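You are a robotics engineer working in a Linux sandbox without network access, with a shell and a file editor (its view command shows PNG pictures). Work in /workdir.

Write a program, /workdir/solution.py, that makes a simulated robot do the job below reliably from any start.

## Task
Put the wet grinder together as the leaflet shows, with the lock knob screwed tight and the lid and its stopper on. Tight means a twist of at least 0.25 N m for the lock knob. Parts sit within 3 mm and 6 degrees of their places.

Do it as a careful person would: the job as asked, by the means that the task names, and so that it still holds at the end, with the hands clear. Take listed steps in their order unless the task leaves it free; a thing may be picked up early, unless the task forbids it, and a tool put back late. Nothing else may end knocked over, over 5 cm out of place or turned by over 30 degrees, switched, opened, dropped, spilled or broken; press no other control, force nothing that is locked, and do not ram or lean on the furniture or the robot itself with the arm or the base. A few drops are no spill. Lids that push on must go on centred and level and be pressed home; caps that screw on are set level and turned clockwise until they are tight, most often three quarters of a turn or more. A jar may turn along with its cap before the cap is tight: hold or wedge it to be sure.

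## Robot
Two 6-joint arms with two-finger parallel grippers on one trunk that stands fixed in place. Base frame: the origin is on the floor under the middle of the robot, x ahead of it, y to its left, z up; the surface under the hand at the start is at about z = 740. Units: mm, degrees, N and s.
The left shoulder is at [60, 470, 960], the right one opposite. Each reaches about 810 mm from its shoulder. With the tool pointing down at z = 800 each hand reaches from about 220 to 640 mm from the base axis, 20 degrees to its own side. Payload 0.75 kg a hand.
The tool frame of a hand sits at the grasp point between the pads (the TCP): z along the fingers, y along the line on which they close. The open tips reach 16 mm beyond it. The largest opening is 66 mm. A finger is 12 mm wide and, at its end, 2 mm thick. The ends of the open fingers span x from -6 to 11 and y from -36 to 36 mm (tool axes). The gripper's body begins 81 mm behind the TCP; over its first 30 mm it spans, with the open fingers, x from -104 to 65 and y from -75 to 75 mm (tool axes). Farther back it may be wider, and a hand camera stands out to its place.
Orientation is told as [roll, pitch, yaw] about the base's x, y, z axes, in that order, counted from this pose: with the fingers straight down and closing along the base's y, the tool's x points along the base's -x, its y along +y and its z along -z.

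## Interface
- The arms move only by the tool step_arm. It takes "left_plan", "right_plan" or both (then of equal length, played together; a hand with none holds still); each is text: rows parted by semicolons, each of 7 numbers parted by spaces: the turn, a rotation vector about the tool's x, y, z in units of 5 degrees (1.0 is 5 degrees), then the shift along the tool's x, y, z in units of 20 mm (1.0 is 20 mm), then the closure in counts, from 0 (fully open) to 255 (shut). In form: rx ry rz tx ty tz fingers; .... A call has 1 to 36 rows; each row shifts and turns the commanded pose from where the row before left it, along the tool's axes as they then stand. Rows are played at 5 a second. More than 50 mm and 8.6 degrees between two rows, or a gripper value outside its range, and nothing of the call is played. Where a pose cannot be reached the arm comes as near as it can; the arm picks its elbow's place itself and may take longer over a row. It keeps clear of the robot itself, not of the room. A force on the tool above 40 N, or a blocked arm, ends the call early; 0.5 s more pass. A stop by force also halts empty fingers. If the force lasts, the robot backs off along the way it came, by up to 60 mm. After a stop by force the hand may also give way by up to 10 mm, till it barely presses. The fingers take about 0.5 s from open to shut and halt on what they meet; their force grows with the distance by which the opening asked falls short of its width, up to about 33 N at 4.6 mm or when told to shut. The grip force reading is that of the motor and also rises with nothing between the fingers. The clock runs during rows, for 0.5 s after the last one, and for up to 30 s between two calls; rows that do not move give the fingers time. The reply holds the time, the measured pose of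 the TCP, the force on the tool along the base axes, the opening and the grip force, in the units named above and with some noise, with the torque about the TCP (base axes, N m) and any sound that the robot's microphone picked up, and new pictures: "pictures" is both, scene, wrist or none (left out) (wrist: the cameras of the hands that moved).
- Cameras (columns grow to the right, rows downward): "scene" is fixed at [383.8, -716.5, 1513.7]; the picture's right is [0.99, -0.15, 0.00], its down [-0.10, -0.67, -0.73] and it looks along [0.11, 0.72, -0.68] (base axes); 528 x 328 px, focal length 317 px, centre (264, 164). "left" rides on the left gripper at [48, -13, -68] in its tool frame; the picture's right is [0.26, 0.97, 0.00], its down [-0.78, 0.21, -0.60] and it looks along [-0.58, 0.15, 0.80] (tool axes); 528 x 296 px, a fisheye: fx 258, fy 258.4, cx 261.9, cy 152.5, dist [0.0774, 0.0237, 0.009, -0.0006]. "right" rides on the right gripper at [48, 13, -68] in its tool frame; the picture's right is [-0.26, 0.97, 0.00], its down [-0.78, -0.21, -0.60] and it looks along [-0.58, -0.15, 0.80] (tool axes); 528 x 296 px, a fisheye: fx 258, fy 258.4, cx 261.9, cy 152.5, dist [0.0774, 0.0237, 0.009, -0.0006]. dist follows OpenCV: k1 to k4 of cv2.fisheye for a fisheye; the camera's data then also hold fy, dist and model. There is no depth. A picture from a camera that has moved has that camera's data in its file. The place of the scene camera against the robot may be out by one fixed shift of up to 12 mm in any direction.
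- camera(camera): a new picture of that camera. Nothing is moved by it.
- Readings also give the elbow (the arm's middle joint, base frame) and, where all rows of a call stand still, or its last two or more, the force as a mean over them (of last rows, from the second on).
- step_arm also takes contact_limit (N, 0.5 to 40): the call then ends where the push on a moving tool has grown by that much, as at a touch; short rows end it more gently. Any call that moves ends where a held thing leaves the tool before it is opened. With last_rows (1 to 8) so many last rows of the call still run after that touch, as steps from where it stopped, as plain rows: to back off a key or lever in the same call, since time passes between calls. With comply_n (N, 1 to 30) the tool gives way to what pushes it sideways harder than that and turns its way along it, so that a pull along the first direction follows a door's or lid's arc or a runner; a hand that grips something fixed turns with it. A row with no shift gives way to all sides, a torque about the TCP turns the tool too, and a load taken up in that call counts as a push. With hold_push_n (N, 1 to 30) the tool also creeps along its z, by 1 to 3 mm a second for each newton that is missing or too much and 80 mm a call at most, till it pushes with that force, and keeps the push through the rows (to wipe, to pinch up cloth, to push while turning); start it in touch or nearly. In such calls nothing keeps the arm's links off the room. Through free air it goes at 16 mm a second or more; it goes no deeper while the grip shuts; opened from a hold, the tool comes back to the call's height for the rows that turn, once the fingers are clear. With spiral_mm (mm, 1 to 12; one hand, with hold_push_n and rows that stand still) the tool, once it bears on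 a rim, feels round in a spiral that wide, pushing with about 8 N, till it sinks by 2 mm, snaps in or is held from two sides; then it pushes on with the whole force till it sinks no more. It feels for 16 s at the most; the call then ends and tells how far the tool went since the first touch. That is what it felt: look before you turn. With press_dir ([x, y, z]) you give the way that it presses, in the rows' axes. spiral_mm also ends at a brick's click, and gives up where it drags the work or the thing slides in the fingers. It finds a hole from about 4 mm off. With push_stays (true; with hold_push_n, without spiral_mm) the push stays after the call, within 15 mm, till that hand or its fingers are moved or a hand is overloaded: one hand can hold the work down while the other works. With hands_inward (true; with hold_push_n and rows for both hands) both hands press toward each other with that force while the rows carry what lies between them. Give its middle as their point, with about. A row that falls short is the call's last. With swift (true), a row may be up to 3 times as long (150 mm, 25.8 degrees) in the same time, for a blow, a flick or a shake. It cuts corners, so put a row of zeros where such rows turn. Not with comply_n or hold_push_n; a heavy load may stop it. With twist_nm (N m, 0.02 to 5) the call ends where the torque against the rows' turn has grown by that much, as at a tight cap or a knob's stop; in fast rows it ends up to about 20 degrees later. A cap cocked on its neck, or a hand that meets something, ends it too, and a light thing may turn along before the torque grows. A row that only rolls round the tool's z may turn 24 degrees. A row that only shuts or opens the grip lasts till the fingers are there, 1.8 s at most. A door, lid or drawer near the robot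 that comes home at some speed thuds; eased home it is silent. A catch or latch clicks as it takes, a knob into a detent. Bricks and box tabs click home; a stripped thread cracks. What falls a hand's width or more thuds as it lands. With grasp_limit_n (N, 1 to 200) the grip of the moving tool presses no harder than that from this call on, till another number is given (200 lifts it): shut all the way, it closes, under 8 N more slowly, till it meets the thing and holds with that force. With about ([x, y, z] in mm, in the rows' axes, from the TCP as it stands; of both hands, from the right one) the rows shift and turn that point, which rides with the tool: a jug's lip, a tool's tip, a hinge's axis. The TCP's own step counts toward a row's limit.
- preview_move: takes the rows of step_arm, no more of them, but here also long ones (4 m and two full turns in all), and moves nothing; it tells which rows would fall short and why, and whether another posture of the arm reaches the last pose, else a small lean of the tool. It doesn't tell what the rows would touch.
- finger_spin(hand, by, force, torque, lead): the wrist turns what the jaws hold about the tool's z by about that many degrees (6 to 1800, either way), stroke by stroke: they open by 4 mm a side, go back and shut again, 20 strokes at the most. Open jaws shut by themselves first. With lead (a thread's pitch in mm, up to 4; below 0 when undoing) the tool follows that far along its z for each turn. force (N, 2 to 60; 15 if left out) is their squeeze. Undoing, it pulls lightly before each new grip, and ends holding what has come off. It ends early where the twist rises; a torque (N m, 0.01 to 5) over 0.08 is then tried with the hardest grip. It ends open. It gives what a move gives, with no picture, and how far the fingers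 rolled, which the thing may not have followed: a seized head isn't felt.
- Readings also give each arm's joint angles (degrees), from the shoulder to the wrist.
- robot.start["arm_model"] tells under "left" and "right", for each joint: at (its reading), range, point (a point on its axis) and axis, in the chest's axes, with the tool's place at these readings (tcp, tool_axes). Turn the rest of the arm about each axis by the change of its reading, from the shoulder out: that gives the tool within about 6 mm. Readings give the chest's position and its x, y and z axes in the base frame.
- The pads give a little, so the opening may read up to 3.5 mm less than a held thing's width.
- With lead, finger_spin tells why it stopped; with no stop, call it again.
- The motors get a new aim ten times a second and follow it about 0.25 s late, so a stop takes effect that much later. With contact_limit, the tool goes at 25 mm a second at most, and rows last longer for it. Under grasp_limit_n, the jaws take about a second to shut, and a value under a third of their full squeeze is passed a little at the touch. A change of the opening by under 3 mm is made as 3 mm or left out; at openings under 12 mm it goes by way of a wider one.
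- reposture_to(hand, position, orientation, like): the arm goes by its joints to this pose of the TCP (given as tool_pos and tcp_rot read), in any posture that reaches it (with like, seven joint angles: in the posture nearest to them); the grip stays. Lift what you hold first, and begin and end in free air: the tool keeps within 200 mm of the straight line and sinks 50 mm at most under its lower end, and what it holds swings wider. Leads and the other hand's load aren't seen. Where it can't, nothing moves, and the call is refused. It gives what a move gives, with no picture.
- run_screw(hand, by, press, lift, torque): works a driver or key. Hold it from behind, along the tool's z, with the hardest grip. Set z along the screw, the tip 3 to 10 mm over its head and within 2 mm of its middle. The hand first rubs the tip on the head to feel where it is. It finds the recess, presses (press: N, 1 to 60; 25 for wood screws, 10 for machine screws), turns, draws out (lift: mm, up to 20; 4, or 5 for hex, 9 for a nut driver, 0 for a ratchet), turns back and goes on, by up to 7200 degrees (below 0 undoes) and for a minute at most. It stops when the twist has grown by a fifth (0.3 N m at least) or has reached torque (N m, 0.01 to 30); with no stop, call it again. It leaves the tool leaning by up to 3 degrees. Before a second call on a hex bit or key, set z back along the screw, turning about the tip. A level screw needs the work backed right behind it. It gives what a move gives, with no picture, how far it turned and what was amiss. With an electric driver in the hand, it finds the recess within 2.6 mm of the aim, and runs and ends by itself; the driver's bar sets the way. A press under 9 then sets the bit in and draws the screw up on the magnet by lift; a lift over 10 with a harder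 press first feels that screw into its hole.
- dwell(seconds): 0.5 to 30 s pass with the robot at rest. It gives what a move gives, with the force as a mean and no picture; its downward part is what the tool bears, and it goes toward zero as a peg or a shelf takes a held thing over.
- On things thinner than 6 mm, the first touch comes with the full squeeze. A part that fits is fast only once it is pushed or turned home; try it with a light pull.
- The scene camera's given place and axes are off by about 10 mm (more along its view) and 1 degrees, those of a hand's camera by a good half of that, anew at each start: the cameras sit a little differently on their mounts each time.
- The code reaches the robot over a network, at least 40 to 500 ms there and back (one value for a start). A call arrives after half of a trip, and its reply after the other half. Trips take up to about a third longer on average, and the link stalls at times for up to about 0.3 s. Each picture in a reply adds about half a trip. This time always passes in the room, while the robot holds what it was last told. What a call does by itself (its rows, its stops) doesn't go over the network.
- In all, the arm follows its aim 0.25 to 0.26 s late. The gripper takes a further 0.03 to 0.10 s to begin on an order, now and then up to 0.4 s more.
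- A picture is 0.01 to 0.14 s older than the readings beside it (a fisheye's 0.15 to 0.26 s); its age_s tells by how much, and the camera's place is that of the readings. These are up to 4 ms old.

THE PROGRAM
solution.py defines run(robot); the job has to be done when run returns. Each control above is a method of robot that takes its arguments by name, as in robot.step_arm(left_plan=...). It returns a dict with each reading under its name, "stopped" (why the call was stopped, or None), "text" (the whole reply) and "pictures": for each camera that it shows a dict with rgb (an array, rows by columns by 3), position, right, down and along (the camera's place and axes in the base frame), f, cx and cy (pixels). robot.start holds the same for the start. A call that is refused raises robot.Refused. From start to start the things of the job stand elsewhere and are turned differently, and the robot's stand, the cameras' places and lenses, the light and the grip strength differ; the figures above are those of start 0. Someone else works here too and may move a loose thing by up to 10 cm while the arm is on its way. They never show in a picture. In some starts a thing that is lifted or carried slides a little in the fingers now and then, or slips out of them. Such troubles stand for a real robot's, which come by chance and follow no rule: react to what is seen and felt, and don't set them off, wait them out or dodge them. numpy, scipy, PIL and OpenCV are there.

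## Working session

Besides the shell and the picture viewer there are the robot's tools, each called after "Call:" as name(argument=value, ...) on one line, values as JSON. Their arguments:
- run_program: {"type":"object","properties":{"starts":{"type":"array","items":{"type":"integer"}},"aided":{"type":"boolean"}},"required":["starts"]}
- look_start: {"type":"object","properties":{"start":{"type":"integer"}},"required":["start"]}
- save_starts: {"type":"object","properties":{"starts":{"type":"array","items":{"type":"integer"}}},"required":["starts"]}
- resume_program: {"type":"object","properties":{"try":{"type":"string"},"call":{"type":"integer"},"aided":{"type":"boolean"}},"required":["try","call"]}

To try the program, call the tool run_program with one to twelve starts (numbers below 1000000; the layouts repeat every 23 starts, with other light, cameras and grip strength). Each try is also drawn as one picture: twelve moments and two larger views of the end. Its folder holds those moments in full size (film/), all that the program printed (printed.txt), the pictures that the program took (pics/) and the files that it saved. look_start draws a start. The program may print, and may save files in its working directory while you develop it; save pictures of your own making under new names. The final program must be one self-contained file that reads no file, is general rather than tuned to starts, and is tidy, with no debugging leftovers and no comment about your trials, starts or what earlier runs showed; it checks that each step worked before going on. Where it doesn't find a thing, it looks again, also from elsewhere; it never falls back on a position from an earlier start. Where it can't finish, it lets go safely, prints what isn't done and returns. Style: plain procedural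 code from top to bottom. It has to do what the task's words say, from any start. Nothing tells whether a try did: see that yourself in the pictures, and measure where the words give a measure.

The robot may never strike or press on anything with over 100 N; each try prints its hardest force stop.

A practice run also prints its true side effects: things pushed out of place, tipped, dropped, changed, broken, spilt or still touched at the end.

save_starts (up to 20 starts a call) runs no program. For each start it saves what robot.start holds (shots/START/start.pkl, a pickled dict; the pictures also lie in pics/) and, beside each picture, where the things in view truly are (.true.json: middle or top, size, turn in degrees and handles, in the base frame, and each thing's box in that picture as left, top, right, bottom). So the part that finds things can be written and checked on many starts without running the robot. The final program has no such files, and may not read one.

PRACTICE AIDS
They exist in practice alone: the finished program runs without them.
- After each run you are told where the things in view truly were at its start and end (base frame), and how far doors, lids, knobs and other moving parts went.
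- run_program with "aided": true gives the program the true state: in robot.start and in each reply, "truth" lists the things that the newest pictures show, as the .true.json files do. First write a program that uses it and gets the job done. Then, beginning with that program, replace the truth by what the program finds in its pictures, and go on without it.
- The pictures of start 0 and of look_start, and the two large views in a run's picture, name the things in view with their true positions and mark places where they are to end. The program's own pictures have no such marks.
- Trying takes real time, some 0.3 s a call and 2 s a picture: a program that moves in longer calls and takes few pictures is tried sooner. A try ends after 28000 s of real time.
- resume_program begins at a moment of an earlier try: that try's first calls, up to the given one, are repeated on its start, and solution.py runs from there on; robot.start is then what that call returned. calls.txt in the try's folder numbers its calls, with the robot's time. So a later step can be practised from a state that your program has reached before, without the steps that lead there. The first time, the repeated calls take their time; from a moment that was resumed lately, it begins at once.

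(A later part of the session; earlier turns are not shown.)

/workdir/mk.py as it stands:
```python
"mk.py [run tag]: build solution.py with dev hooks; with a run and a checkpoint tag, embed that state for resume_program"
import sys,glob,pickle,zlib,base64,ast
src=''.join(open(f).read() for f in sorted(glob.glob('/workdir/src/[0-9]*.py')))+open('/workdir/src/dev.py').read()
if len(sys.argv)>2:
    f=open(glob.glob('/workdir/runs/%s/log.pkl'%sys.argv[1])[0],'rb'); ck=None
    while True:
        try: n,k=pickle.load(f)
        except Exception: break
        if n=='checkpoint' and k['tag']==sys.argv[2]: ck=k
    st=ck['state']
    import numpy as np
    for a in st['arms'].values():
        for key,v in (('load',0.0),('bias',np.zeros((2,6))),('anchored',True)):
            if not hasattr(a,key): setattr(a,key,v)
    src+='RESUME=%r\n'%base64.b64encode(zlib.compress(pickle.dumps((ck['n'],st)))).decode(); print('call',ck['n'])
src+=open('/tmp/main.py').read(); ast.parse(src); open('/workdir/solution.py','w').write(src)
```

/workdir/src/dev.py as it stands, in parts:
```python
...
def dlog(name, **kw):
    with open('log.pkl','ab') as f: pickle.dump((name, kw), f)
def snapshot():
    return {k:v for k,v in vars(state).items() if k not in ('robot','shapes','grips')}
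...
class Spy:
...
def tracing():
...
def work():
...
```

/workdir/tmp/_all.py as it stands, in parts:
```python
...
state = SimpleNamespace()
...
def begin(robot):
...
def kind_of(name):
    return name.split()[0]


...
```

```bash
cd /workdir && cat src/20_motion.py src/55_travel.py
```

```text
# ---------------------------------------------------------------- motion

OPEN, SHUT = 0, 255
FULL_OPENING = 66.0
SAG = np.array([(0, 0.19, 0.11, 0, 0.07, 0), (0, 0.15, 0.156, 0.6, 0.35, 0)])
FRICTION = np.array([(0.28, 0, 0.1, 0.12, 0.12, 0.25), (0, 0.085, 0.055, 0, 0, 0)])
COMPLIANCE = np.array([0.05, 0.014, 0.017, 0.05, 0.035, 0.3])
ARM_WEIGHT, LIFTING_LIMIT = 14.0, 200.0
JERK = np.array([0.11, 0.06, 0.06, 0.11, 0.09, 0.1])
JOINT_SETS = [np.flatnonzero([n >> j & 1 for j in range(6)]) for n in range(1, 64)]


def read_pose(reply, hand):
    turn = Rotation.from_euler("xyz", reply[hand + "_tcp_rot"], degrees=True).as_matrix()
    return frame(reply[hand + "_tool_pos"], turn @ np.diag([-1.0, 1.0, -1.0]))


def picture_pose(picture):
    u, _, v = np.linalg.svd(np.array([picture["right"], picture["down"], picture["along"]], float).T)
    return frame(picture["position"], u @ v)


def take_readings(reply):
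    for hand, arm in state.arms.items():
        arm.q = inverse(hand, read_pose(reply, hand), reply[hand + "_joint angles"][5] < 0)
        arm.opening = reply[hand + "_opening"]
        arm.force = np.array(reply[hand + "_ft_force"], float)
        arm.torque = np.array(reply[hand + "_wrist_torque"], float)
    return reply


def begin(robot):
    state.robot, state.shapes = robot, make_shapes()
    state.arms, state.poses, state.held, state.lost, state.grips, state.mounted = {}, {}, {}, {}, {}, {}
    state.random, state.tried, state.redone, state.relayed, state.origins = np.random.default_rng(1), [], [], set(), {}
    for hand in HANDS:
        mount = inv(read_pose(robot.start, hand)) @ picture_pose(robot.start["pictures"][hand])
        mount[:3, 3] = 48, 13 * SENSE[hand], -68
        state.arms[hand] = SimpleNamespace(errors=np.zeros(18), stand=np.eye(4), jaws=np.eye(4), mount=mount,
                                           grip=OPEN, tint=np.zeros(2), load=0.0, up=-UP, bias=np.zeros((2, 6)))
    take_readings(robot.start)
    for hand in HANDS:
        anchor(hand)


def anchor(hand):
    """Makes the arm's aim known again by sending it to where it is."""
    arm = state.arms[hand]
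    arm.aim, arm.anchored = arm.q + band(hand, arm.q).mean(0), True
    pose = forward(hand, arm.aim)
    turn = Rotation.from_matrix(pose[:3, :3] @ np.diag([-1.0, 1.0, -1.0])).as_euler("xyz", degrees=True)
    try:
        take_readings(state.robot.reposture_to(hand=hand, position=pose[:3, 3].tolist(), orientation=turn.tolist()))
    except state.robot.Refused:
        arm.aim, arm.anchored = arm.q.copy(), False


def steady(hand):
    """Anchors the arm, except under a load that it would sink with."""
    if not state.arms[hand].anchored or state.arms[hand].load < 10:
        anchor(hand)


def row_text(steps, grips):
    return "; ".join(" ".join("%.5f" % v for v in np.r_[s[3:] / 5, s[:3] / 20]) + " %d" % g
                     for s, g in zip(steps, grips))


def play(paths, **options):
    """Sends the arms' aims along equally long lists of joint angles, one row each."""
    count = len(next(iter(paths.values())))
    for first in range(0, count, 36):
        plans = {}
        for hand, path in paths.items():
            arm = state.arms[hand]
            poses = [forward(hand, q) for q in [arm.aim] + list(path[first:first + 36])]
            steps = [untwist(inv(a) @ b) for a, b in zip(poses, poses[1:])]
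            plans[hand + "_plan"] = row_text(steps, [arm.grip] * len(steps))
            arm.aim = np.array(path[first:first + 36][-1])
        reply = take_readings(state.robot.step_arm(**plans, **options))
        if reply["stopped"]:
            for hand in paths:
                state.arms[hand].aim, state.arms[hand].anchored = state.arms[hand].q.copy(), False
            break
    check_holds()
    return reply


def check_holds():
    """Fingers that have shut altogether have lost what they held."""
    for hand, (name, grasp) in state.held.items():
        if state.arms[hand].opening < 1.5:
            state.lost[name] = (tool_pose(hand) @ state.held.pop(hand)[1])[:3, 3]
            set_load(hand, 0.0)
            raise Trouble("the %s slipped out of the %s hand" % (name, hand))


def timed(hand, corners, pace=1.0):
    """Rows along a chain of joint angles, eased in and out, within the limits for one row."""
    dense = [corners[0]]
    for a, b in zip(corners, corners[1:]):
        dense += list(np.linspace(a, b, int(np.abs(b - a).max() / 4) + 2)[1:])
    dense = np.array(dense)
    poses = [forward(hand, q) for q in dense]
    steps = np.array([untwist(inv(a) @ b) for a, b in zip(poses, poses[1:])])
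    cost = np.max([norm(steps[:, :3]) / 40, norm(steps[:, 3:]) / 7.5, np.abs(np.diff(dense, axis=0)).max(1) / 8], 0)
    along = np.r_[0, np.cumsum(cost / pace + 1e-6)]
    count = int(np.ceil(along[-1] + 1.2 * min(1.0, along[-1] / 2)))
    speed = np.minimum(1.0, 0.4 * np.minimum(np.arange(count) + 1, count - np.arange(count)) + 0.1)
    marks = np.cumsum(speed) / speed.sum() * along[-1]
    return list(np.array([np.interp(marks, along, column) for column in dense.T]).T)


def band(hand, q):
    """A joint sticks while its aim leads it by something between these two bounds, set by weight and friction."""
    arm = state.arms[hand]
    lever, droop = jacobian(hand, q, (0, 0, -150))[2], arm.load * COMPLIANCE * jacobian(hand, q, (0, 0, 15))[2]
    friction = FRICTION[0] + FRICTION[1] * np.abs(lever) + 0.33 * np.abs(droop)
    return SAG[0] + SAG[1] * lever + droop + np.outer((-1, 1), friction) + arm.bias


def set_load(hand, weight):
    state.arms[hand].load, state.arms[hand].bias = weight, np.zeros((2, 6))


def follow(hand, path, **options):
    """Takes the arm along joint angles, aiming ahead of them by what weight and friction hold back."""
    arm = state.arms[hand]
    lead, aims = arm.aim - arm.q, []
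    for before, q in zip([arm.q] + list(path), path):
        bounds = band(hand, q)
        lead = np.clip(np.clip(lead, *bounds) + 5 * (q - before), *bounds)
        aims.append(q + lead)
    return play({hand: timed_again(hand, aims)}, **options)


def relax(hand):
    """Eases the aims to where the arm bears its load and presses on nothing."""
    arm = state.arms[hand]
    play({hand: timed_again(hand, np.linspace(arm.aim, arm.q + band(hand, arm.q).mean(0), 4)[1:])})


def timed_again(hand, aims):
    """Splits any row that has become too long."""
    rows, last = [], state.arms[hand].aim
    for q in aims:
        step = untwist(inv(forward(hand, last)) @ forward(hand, q))
        count = int(max(norm(step[:3]) / 47, norm(step[3:]) / 8.3)) + 1
        rows += list(np.linspace(last, q, count + 1)[1:])
        last = q
    return rows


def straight(hand, start, goal):
    """Joint angles along the tool's straight way between two poses."""
    step = untwist(inv(start) @ goal)
    count = int(max(norm(step[:3]) / 12, norm(step[3:]) / 5)) + 2
    return [joints_for(hand, blend(start, goal, share)) for share in np.linspace(0, 1, count)]


def glide(hand, goal, pace=0.5, **options):
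    return follow(hand, timed(hand, straight(hand, tool_pose(hand), goal), pace), **options)


def jacobian(hand, q, point):
    """Shift of a point that rides with the tool, and the tool's turn, per degree of each joint."""
    pose = true_tool(hand, q)
    moved = [true_tool(hand, q + step) for step in np.eye(6) * 0.01]
    return 100 * np.array([np.r_[apply(m, point) - apply(pose, point), untwist(m @ inv(pose))[3:]] for m in moved]).T


def offset(hand, goal, point):
    """The shift of a point that rides with the tool, and the turn, that are left to a goal."""
    pose = tool_pose(hand)
    return np.r_[apply(goal, point) - apply(pose, point), untwist(goal @ inv(pose))[3:]]


def can_lift(hand, q):
    """Whether the shoulder is strong enough to raise the load at this reach."""
    return -(ARM_WEIGHT + state.arms[hand].load) * jacobian(hand, q, (0, 0, 0))[2, 1] < LIFTING_LIMIT


def joint_step(slopes, miss, lifting):
    """The joint changes that best make up a miss, given that every joint that is moved jerks and may fall short."""
    sizes, best = norm(slopes.T), (np.inf, np.zeros(6))
    for joints in JOINT_SETS:
        change, part, doubt = np.zeros(6), slopes[:, joints], 0.1 * sizes
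        change[joints] = np.linalg.solve(part.T @ part + np.diag(doubt[joints] ** 2), part.T @ miss)
        cost = np.sum((slopes @ change - miss) ** 2) + np.sum((doubt * change) ** 2) + np.sum((JERK * sizes)[joints] ** 2)
        if cost < best[0] and (lifting or change[1] >= 0):
            best = cost, change
    return best[1]


def step_toward(hand, goal, point, tolerance):
    """One short step toward a goal; a joint that did not follow last time is pushed a little harder."""
    arm, scale = state.arms[hand], np.r_[tolerance, 0.8, 0.8, 0.8]
    before, levers, (low, high) = arm.q, jacobian(hand, arm.q, point), band(hand, arm.q)
    most = 0.3 + 4 * COMPLIANCE * norm(levers[:3].T)
    lead = np.clip(arm.aim - arm.q, low - most, high + most)
    lifting = can_lift(hand, arm.q)
    change = joint_step(levers / scale[:, None], offset(hand, goal, point) / scale, lifting)
    lead = np.where(change > 0, np.maximum(lead + 0.7 * change, high + change - 0.05), lead)
    lead = np.where(change < 0, np.minimum(lead + 0.7 * change, low + change + 0.05), lead)
    if change[0] == 0:
        lead[0] = 0
    if change[1] == 0 and not lifting:
        lead[1] = (low[1] + high[1]) / 2
    if play({hand: timed_again(hand, [arm.q + lead])})["stopped"]:
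        relax(hand)
        raise Trouble("the %s arm met something" % hand)
    followed = np.array([change < 0, change > 0]) * ((arm.q - before) * np.sign(change) > np.maximum(0.15, 0.7 * np.abs(change)))
    arm.bias = np.clip(arm.bias + 0.35 * followed * (arm.aim - arm.q - band(hand, arm.q)), -0.5, 0.5)


def settle(hand, goal, point=(0, 0, 0), tolerance=(0.6, 0.6, 1.5), tries=8):
    """Brings a point of the tool to its place."""
    for _ in range(tries):
        miss = offset(hand, goal, point) / np.r_[tolerance, 2.2, 2.2, 1.5]
        if max(norm(miss[:2]), np.abs(miss).max()) < 1:
            break
        step_toward(hand, goal, point, tolerance)


def push_of(hand):
    """How hard a sinking tool presses down, beyond its load and the joints' friction."""
    arm = state.arms[hand]
    return arm.force[2] + 0.9 * arm.load - 3.0


def descend(hand, goal, point=(0, 0, 0), step=4.0, push=3.5, tolerance=0.6, up=UP):
    """Lowers the tool straight to a goal in short steps; returns how far above it something holds it up, else 0."""
    height, stalls = -offset(hand, goal, point)[:3] @ up, 0
    while height > 0.4 * step:
        step_toward(hand, frame(up * max(height - step, 0)) @ goal, point, (tolerance, tolerance, 0.5 + 0.2 * step))
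        before, height = height, -offset(hand, goal, point)[:3] @ up
        stalls = stalls + 1 if before - height < 0.3 * min(step, before) else 0
        if stalls and push_of(hand) > push or stalls > 5:
            return height
    return 0.0


def hold_still(hand, rows=1, **options):
    return play({hand: [state.arms[hand].aim] * rows}, **options)


def set_grip(hand, closure, **options):
    state.arms[hand].grip = int(closure)
    return hold_still(hand, 3, **options)


def open_to(hand, opening):
    """Opens the fingers with the arm at ease; that may shift the arm's aim."""
    relax(hand)
    set_grip(hand, closure_for(opening))
    anchor(hand)


def press(hand, force):
    """Pushes straight down with about this force, by aiming each joint ahead by its share of it."""
    arm = state.arms[hand]
    for share in (0.4, 0.7, 1, 1, 1):
        levers = -jacobian(hand, arm.q, (0, 0, 0))[2]
        low, high = band(hand, arm.q)
        lead = (low + high) / 2 + (high - low) / 2 * np.clip(levers, -1, 1) + share * force * COMPLIANCE * levers
        if play({hand: timed_again(hand, np.linspace(arm.aim, arm.q + lead, 3)[1:])})["stopped"]:
            return anchor(hand)
    relax(hand)


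def closure_for(opening):
    return int(np.clip(round(255 * (1 - opening / FULL_OPENING)), OPEN, SHUT))


# ---------------------------------------------------------------- travelling and looking

MARGIN = 25.0
LEVERS = np.array([10.0, 11.0, 8.0, 4.0, 4.0, 2.0])


def room(hand, q, things):
    """How far the arm is from the things, the trunk and the bounds of its work space."""
    moving = carried(hand, q)
    x, y, z = np.array([apply(moving[1][1], (0, 0, depth)) for depth in (0, -HAND_LENGTH)]).T
    return min(gap(moving, things), x.min() - NEAREST + MARGIN, 780 - np.abs(y).max(), 1500 - z.max())


def righted(hand, q, allowed):
    """Joint angles changed so that a heavy part, which would swing in the fingers, leans no more than allowed."""
    if not state.arms[hand].load:
        return q
    tool = true_tool(hand, q)
    axis = tool[:3, :3] @ state.arms[hand].up
    return joints_for(hand, nudge(tool, tool[:3, 3], np.r_[0, 0, 0, unit(np.cross(axis, UP)) * max(0, angle(axis, UP) - allowed)]))


def way_between(hand, a, b):
    """Joint angles along the straight way from a to b."""
    allowed = max(angle(true_tool(hand, q)[:3, :3] @ state.arms[hand].up, UP) for q in (a, b)) + 2
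    return np.array([righted(hand, q, allowed) for q in np.linspace(a, b, int(norm((b - a) * LEVERS) / 20) + 2)])


def passable(hand, a, b, things, ends, widening):
    """Whether the way between two sets of joint angles keeps its margin, which may shrink toward tight ends."""
    way = way_between(hand, a, b)
    if slack(way).min() < min(0, slack(a), slack(b)) - 0.1 or np.abs(np.diff(way, axis=0)).max() > 15:
        return False
    if not all(can_lift(hand, q) for q in way[np.maximum.accumulate(way[:, 1]) - way[:, 1] > 1.5] if state.arms[hand].load):
        return False
    for k in np.argsort(np.arange(len(way)) * 0.618 % 1)[::-1]:
        needed = min([MARGIN] + [free - 1.5 + widening * norm((way[k] - end) * LEVERS) for end, free in ends])
        if room(hand, way[k], things) < needed:
            return False
    return True


def route(hand, goal, widening, count):
    """Corners of a free way to these joint angles, or None; count places are tried as corners."""
    start, things = state.arms[hand].q, obstacles(hand)
    ends = [(start, max(room(hand, start, things), -3)), (goal, room(hand, goal, things))]
    if ends[1][1] < 1:
        return None
    if passable(hand, start, goal, things, ends, widening):
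        return [start, goal]
    nodes = []
    for q in (start, goal):
        tool = true_tool(hand, q)
        nodes += [joints_for(hand, pose) for z in (30, 70, 130, 200) for pose in (raised(tool, z), tool @ shift(z=-z))]
        nodes += [q - (0, up, out, 0, 0, 0) for up, out in ((8, 0), (20, 0), (35, 0), (20, -15), (40, -30))]
    for share, width in state.random.uniform((-0.2, 0.2), (1.2, 1.3), (count, 2)):
        nodes.append(start + np.clip(share, 0, 1) * (goal - start) + width * state.random.normal((0, -18, 5, 0, 0, 0), (15, 14, 18, 12, 20, 15)))
    nodes = [righted(hand, q, 1) for q in nodes]
    nodes = [start, goal] + [q for q in nodes if slack(q) > 1 and room(hand, q, things) > min(MARGIN, ends[0][1], ends[1][1])]
    lengths, checked = norm((np.array(nodes)[:, None] - nodes) * LEVERS), set()
    lengths += 40 + count * (lengths / 400) ** 2
    while len(checked) < 1.5 * count:
        before = dijkstra(lengths, indices=1, return_predecessors=True)[1]
        if before[0] < 0:
            break
        chain = [0]
        while chain[-1] != 1:
            chain.append(before[chain[-1]])
        for a, b in zip(chain, chain[1:]):
            if (a, b) not in checked:
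                checked.add((a, b))
                if not passable(hand, nodes[a], nodes[b], things, ends, widening):
                    lengths[a, b] = lengths[b, a] = np.inf
                    break
        else:
            return [nodes[k] for k in chain]
    return None


def travel(hand, *poses):
    """Takes the tool to the first of the poses to which there is a free way."""
    arm, goals = state.arms[hand], [joints_for(hand, pose) for pose in poses]
    steady(hand)
    for (widening, count), goal in product(((0.08, 90), (0.01, 90), (0.01, 400)), goals):
        corners = slack(goal) >= 0 and route(hand, goal, widening, count)
        if corners:
            way = np.concatenate([way_between(hand, a, b) for a, b in zip(corners, corners[1:])])
            if follow(hand, timed(hand, way, 0.6 if arm.load else 1))["stopped"] or np.abs(arm.q - goal).max() > 6:
                relax(hand)
                state.tried.append(true_tool(hand, goal))
                raise Trouble("the %s arm was stopped on its way" % hand)
            return
    state.tried += poses
    raise Trouble("no free way for the %s arm" % hand)


def park(hand):
    place = (300, -SENSE[hand] * 400, 1080)
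    if norm(tool_pose(hand)[:3, 3] - place) > 20:
        travel(hand, pointing(place, bearing(hand, place), 5))


def pictures(*hands):
    """New pictures from the cameras of these hands, at rest."""
    reply = play({hand: [state.arms[hand].aim] * 2 for hand in hands}, pictures="wrist")
    return [make_view(hand, reply["pictures"][hand]) for hand in hands]


def viewpoints(hand, points, direction, away, things):
    """The best tool poses from which the camera sees the points, from about so far away and about along a direction."""
    middle, eye, sight = np.mean(points, 0), lens(hand)[:3, 3], unit((-0.42, -0.12 * SENSE[hand], 0.9))
    turns = np.array([pointing(middle, bearing(hand, middle) + azimuth, lean, spin) for azimuth in range(-90, 91, 15)
                      for lean in range(0, 106, 15) for spin in range(-150, 151, 30)])
    scales = np.array([1.0, 1.25, 1.6, 2.1])
    tools = np.concatenate([turns @ frame(-eye - away * scale * sight) for scale in scales])
    costs = 0.5 * strain(hand, tools) + np.repeat(3 * (scales - 1), len(turns))
    costs += (angle(tools[:, :3, :3] @ sight, direction) / 20) ** 2 + norm((joints_for(hand, tools) - state.arms[hand].q) * LEVERS) / 1500
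    found = []
    for k in np.argsort(costs)[:1500]:
        if np.isinf(costs[k]) or len(found) > 40 or (len(found) > 3 and costs[k] > min(found)[0]):
            break
        if room(hand, joints_for(hand, tools[k]), things) > MARGIN:
            found.append((costs[k] + 12 * (1 - unhidden(things, points, apply(tools[k], eye)).mean()), k))
    return [tools[k] for _, k in sorted(found)[:4]]


def line_of_sight(azimuth, dip):
    return (rz(azimuth) @ ry(dip))[:3, 0]


def look(hand, points, direction, away):
    travel(hand, *viewpoints(hand, points, direction, away, obstacles(hand)))
    return pictures(hand)[0]
```

```bash
cd /workdir && cat /tmp/t12.py /tmp/t14.py; cat dv.py; ls runs | tail -30
```

```text
exec(open('/workdir/dv.py').read())
def unwrap(v,T):
    a,x=np.meshgrid(np.radians(np.arange(-180,180,.5)),np.arange(-20,20,.3))
    N=np.dstack([0*x,np.sin(a),np.cos(a)]); X=apply(T,np.dstack([x,0*x,0*x])+33.4*N); uv=project(v,X).astype(np.float32)
    ok=((N@T[:3,:3].T)*unit(v.pose[:3,3]-X)).sum(-1)>.55; ok&=in_picture(v,uv,3)
    g=cv2.remap(v.rgb[...,1].astype(np.float32),uv,None,cv2.INTER_CUBIC); g=cv2.GaussianBlur(g,(0,0),1.2)-cv2.GaussianBlur(g,(0,0),6)
    return g*ok
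def corr(a,b):
    c=np.fft.irfft2(np.fft.rfft2(a)*np.conj(np.fft.rfft2(b)),a.shape); c=np.roll(c,(8,50),(0,1))[:17,:101]
    i,j=np.unravel_index(c.argmax(),c.shape); return (j-50)*.5,c.max()/c.std()
ref={}
for run in sys.argv[1:]:
    L,V=session(run,'none')
    for name in('roller 1','roller 2'):
        tw=[k['state']['transfer'].twin for n,k in L if n=='checkpoint' and k['tag']==name+' held'][-1]; tw=round(np.degrees(np.arctan2(tw[2,1],tw[2,2])))
        out=''
        vs=[v for v in V if any(n==name for n,g in v.held.values())]
        lv=[v for v in vs if v.hand=='left' and 'left' in v.held]; rv=[v for v in vs if v.hand=='right' and 'right' in v.held]
        for key,v in (('R0',rv[0]),('R1',rv[-1]),('L0',lv[0]),('L1',lv[-1])):
            nxt=[k['state'] for n,k in L if k.get('state') and k['n']>=v.n+(n!='checkpoint') and v.hand in k['state']['held']][0]
            T=true_tool(v.hand,v.q)@nxt['held'][v.hand][1]
            if key[0]=='L': T=T@rx(-tw)
            u=unwrap(v,T); kk=(name,key[0],tw if key[0]=='L' else 0)
            ref.setdefault(kk,u); out+=' %s %.1f (%.0f)'%(key,*corr(u,ref[kk]))
        print(run[9:],name,tw,out,flush=True)
exec(open('/workdir/dv.py').read())
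for run in sys.argv[1:]:
    L=load(run); restart(L); ck={}
    for i,(n,k) in enumerate(L):
        if n=='checkpoint' and k['tag'].startswith('roller'): ck[k['tag']]=(i,k)
    for name in ('roller 1','roller 2'):
        i,k=ck[name+' lined up']; vars(state).update(k['state'])
        g=state.held[LEFT][1]; seat=state.poses['base']@state.seat; out=''
        for n2,k2 in L[ck[name+' on'][0]-7:ck[name+' on'][0]-2]:
            take_readings(k2['reply']); d=untwist(inv(seat)@tool_pose(LEFT)@g); out+=' | %.1f %.1f %.1f r%.1f y%.1f o%.0f'%(*d[:4],d[5],state.arms[LEFT].opening)
        print(run[9:],name[-1],'rel %.0f'%state.release,out)
"offline helpers: replay logs with the source modules"
import glob, pickle, sys, time, os
_src=''.join(open(f).read() for f in sorted(glob.glob('/workdir/src/[0-9]*.py')))
open('/workdir/tmp/_all.py','w').write(_src)
exec(compile(_src,'/workdir/tmp/_all.py','exec'))
from tools import grid
np.set_printoptions(precision=2, suppress=True, linewidth=200)
OLD=[False]
def load(run):
    OLD[0]=run[:3]<'027'
    d=glob.glob(f'/workdir/runs/{run}') or glob.glob(f'/workdir/runs/{run}*'); f=open(d[0]+'/log.pkl','rb'); L=[]
    while True:
        try: L.append(pickle.load(f))
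        except Exception: return L
def restart(L):
    r=L[0][1]['reply']
    if len(r.get('pictures') or {})<3: o=OLD[0]; r=load('013_start0')[0][1]['reply']; OLD[0]=o
    begin(SimpleNamespace(start=r,reposture_to=lambda **k:r,Refused=KeyError))
    if OLD[0]:
        for h in HANDS: state.arms[h].mount=inv(read_pose(r,h))@picture_pose(r['pictures'][h])
_mv=make_view
def make_view(h,p):
    A=state.arms[h]; q=A.q
    if OLD[0]: A.q=inverse(h,picture_pose(p)@inv(A.mount),q[4]<0)
    v=_mv(h,p); A.q=q; return v
def bgr(rgb): return np.ascontiguousarray(rgb[:,:,::-1])
def survey_views(L):
    restart(L); V=[]
    for n,k in L[1:]:
        r=k['reply']
        if 'left_tool_pos' in r: take_readings(r)
        for h,p in (r.get('pictures') or {}).items():
            if h!='scene': V.append(make_view(h,p))
    return V
def sviews(s):
    V=survey_views(load('010_start%d'%s)); E=pickle.load(open(f'/workdir/tmp/cal_{s}.pkl','rb'))
    for h in HANDS: state.arms[h].errors=E[h]; state.arms[h].stand=mounting(h,E[h])
    balance_colours(V)
    for v in V: v.pose=true_camera(v.hand,v.q)
    return V
def oldviews(run='006'):
    from tools import log
    sviews(0); V=[]
    for n,r in log(run):
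        take_readings(r)
        for h,p in r['pictures'].items(): V.append(make_view(h,p))
    return V
def rect(v,o,u,w,hw,hh,k=2,gridmm=20,gamma=1):
    a,b=np.meshgrid(np.arange(-hw*k,hw*k+1)/k,-np.arange(-hh*k,hh*k+1)/k)
    X=np.array(o)+a[...,None]*np.array(u)+b[...,None]*np.array(w); uv=project(v,X).astype(np.float32)
    im=cv2.remap(bgr(v.rgb),uv,None,cv2.INTER_CUBIC)
    if gamma!=1: im=(255*(im/255.)**gamma).astype(np.uint8)
    ov=im.copy()
    for x in range(-(hw//gridmm)*gridmm,hw+1,gridmm):
        cv2.line(ov,((x+hw)*k,0),((x+hw)*k,2*hh*k),(255,255,0),1); cv2.putText(im,str(x),((x+hw)*k+2,2*hh*k-3),0,.35,(0,255,255),1)
    for y in range(-(hh//gridmm)*gridmm,hh+1,gridmm):
        cv2.line(ov,(0,(hh-y)*k),(2*hw*k,(hh-y)*k),(255,255,0),1); cv2.putText(im,str(y),(2,(hh-y)*k-2),0,.35,(0,255,255),1)
    return cv2.addWeighted(im,.7,ov,.3,0)
import json
def truth(s):
    T={}
    for c in('scene','left','right'):
        for t in json.load(open(f'/workdir/shots/{s}/pics/000_{c}.true.json'))['things']: T.setdefault(t['name'],{})[tuple(t['centre'])]=t
    return {k:list(v.values()) for k,v in T.items()}
def draw(v,items,k=2,crop=None,hide=True,mode='dots'):
    "items: list of (name,pose)"
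    im=cv2.resize(bgr(v.rgb),None,fx=k,fy=k,interpolation=cv2.INTER_CUBIC); P=[]
    for name,pose in items:
        e=visible_edges(shape_of(name),pose,v,surroundings(v,[name]) if hide else [])
        for p,o in zip(e.pixels,e.outline):
            c=((p+.5)*k-.5); cv2.circle(im,tuple((c*16).round().astype(int)),14,(255,0,255) if o else (0,255,0),-1,cv2.LINE_AA,4)
        P.append(e.pixels)
    if crop:
        P=np.concatenate(P); c=(P.min(0)+P.max(0))/2 if len(P) else project(v,items[0][1][:3,3])
        w,h=(crop,crop) if np.isscalar(crop) else crop
        M=np.float32([[1,0,-(c[0]*k-w/2)//1],[0,1,-(c[1]*k-h/2)//1]]); im=cv2.warpAffine(im,M,(w,h))
    return im
def near_views(V,p,n=6,border=20):
    c=[(norm(v.pose[:3,3]-p),i) for i,v in enumerate(V) if in_picture(v,project(v,p),border) and not finger_mask(v,3)[tuple(project(v,p)[::-1].astype(int))]]
    return [V[i] for _,i in sorted(c)[:n]]
def pp(T): return np.r_[T[:3,3],heading(T[:2,0]),angle(T[:3,2],UP)]
STARTS=(0,1,2,3,4,5,6,8,14,15,21,23)
def climb(f,x,steps,iters=3):
    x=np.array(x,float); steps=np.array(steps,float)*np.ones(len(x)); best=f(x); print('start',best)
    for it in range(iters):
        for i in range(len(x)):
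            for sg in (1,-1):
                ok=False
                while True:
                    y=x.copy(); y[i]+=sg*steps[i]; v=f(y)
                    if v>best+1e-4: best,x,ok=v,y,True
                    else: break
                if ok: break
        steps*=.5; print(it,round(best,4),x,flush=True)
    return x
def session(run,upto=None):
    "views of a run with the state at its first checkpoint (or last picture)"
    L=load(run); restart(L); V=[]; last=None
    for n,k in L[1:]:
        if k.get('state'): last=k['state']
        if n=='checkpoint' and (upto is None or k['tag']==upto): break
    if last:
        import copy
        for h in HANDS:
            for f in('errors','stand','jaws','tint','mount'): setattr(state.arms[h],f,getattr(last['arms'][h],f))
    for n,k in L[1:]:
        r=k['reply']
        if 'left_tool_pos' in r: take_readings(r)
        for h,p in (r.get('pictures') or {}).items():
            if h!='scene':
                state.held=k['state']['held']; v=make_view(h,p); v.n=k['n']; v.poses=k['state']['poses']; V.append(v)
    state.held={}; state.poses=dict(last['poses']); state.table_edge=last.get('table_edge')
    return L,V
def sheet(ims,cols,name='tmp/a.png',scale=1):
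    h=max(i.shape[0] for i in ims); w=max(i.shape[1] for i in ims)
    ims=[np.pad(i,((0,h-i.shape[0]),(0,w-i.shape[1]),(0,0))) for i in ims]; ims+=[np.zeros_like(ims[0])]*(-len(ims)%cols)
    cv2.imwrite(name,cv2.resize(np.vstack([np.hstack(ims[i:i+cols]) for i in range(0,len(ims),cols)]),None,fx=scale,fy=scale,interpolation=cv2.INTER_AREA))
def label(im,t): cv2.putText(im,str(t),(4,16),0,.5,(0,0,0),3); cv2.putText(im,str(t),(4,16),0,.5,(255,255,255),1); return im
def at(run,tag):
    "restore the state of a checkpoint offline"
    L=load(run); restart(L)
    for n,k in L:
        if n=='checkpoint' and k['tag']==tag: vars(state).update(k['state'])
    return L
030_start34
030_start36
030_start38
030_start39
030_start44
031_start35
031_start37
031_start40
031_start41
031_start42
031_start43
032_start35
033_start35
034_start48
034_start52
034_start54
034_start62
034_start64
034_start67
035_start108
035_start113
035_start92
035_start93
035_start95
035_start96
035_start97
035_start98
036_start108
037_start108
038_start108
```

```bash
cd /workdir && cat > /tmp/main.py <<'EOF'
def peek(tag):
    r=state.robot.camera(camera='left'); T=r.get('truth') or []
    if isinstance(T,dict): T=T.get('left') or T.get('things')
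    dlog('peek',tag=tag,truth=T,state=snapshot(),n=state.robot.n,reply={})
def run(robot):
    begin(Spy(robot)); tracing()
    f=globals()['let_go']
    def g(hand,opening,rise):
        name=state.held[hand][0]; on=kind_of(name) in ('holder','roller','wiper') and sys._getframe(1).f_code.co_name=='put_on'
        if on: peek(name+' before')
        f(hand,opening,rise)
        if on: peek(name+' after')
    globals()['let_go']=g
    m=globals()['mount']
    globals()['mount']=lambda name: m(name) if kind_of(name) in ('drum','holder','roller','wiper') else None
    work()
EOF
python3 mk.py
```

```text
(no output)
```

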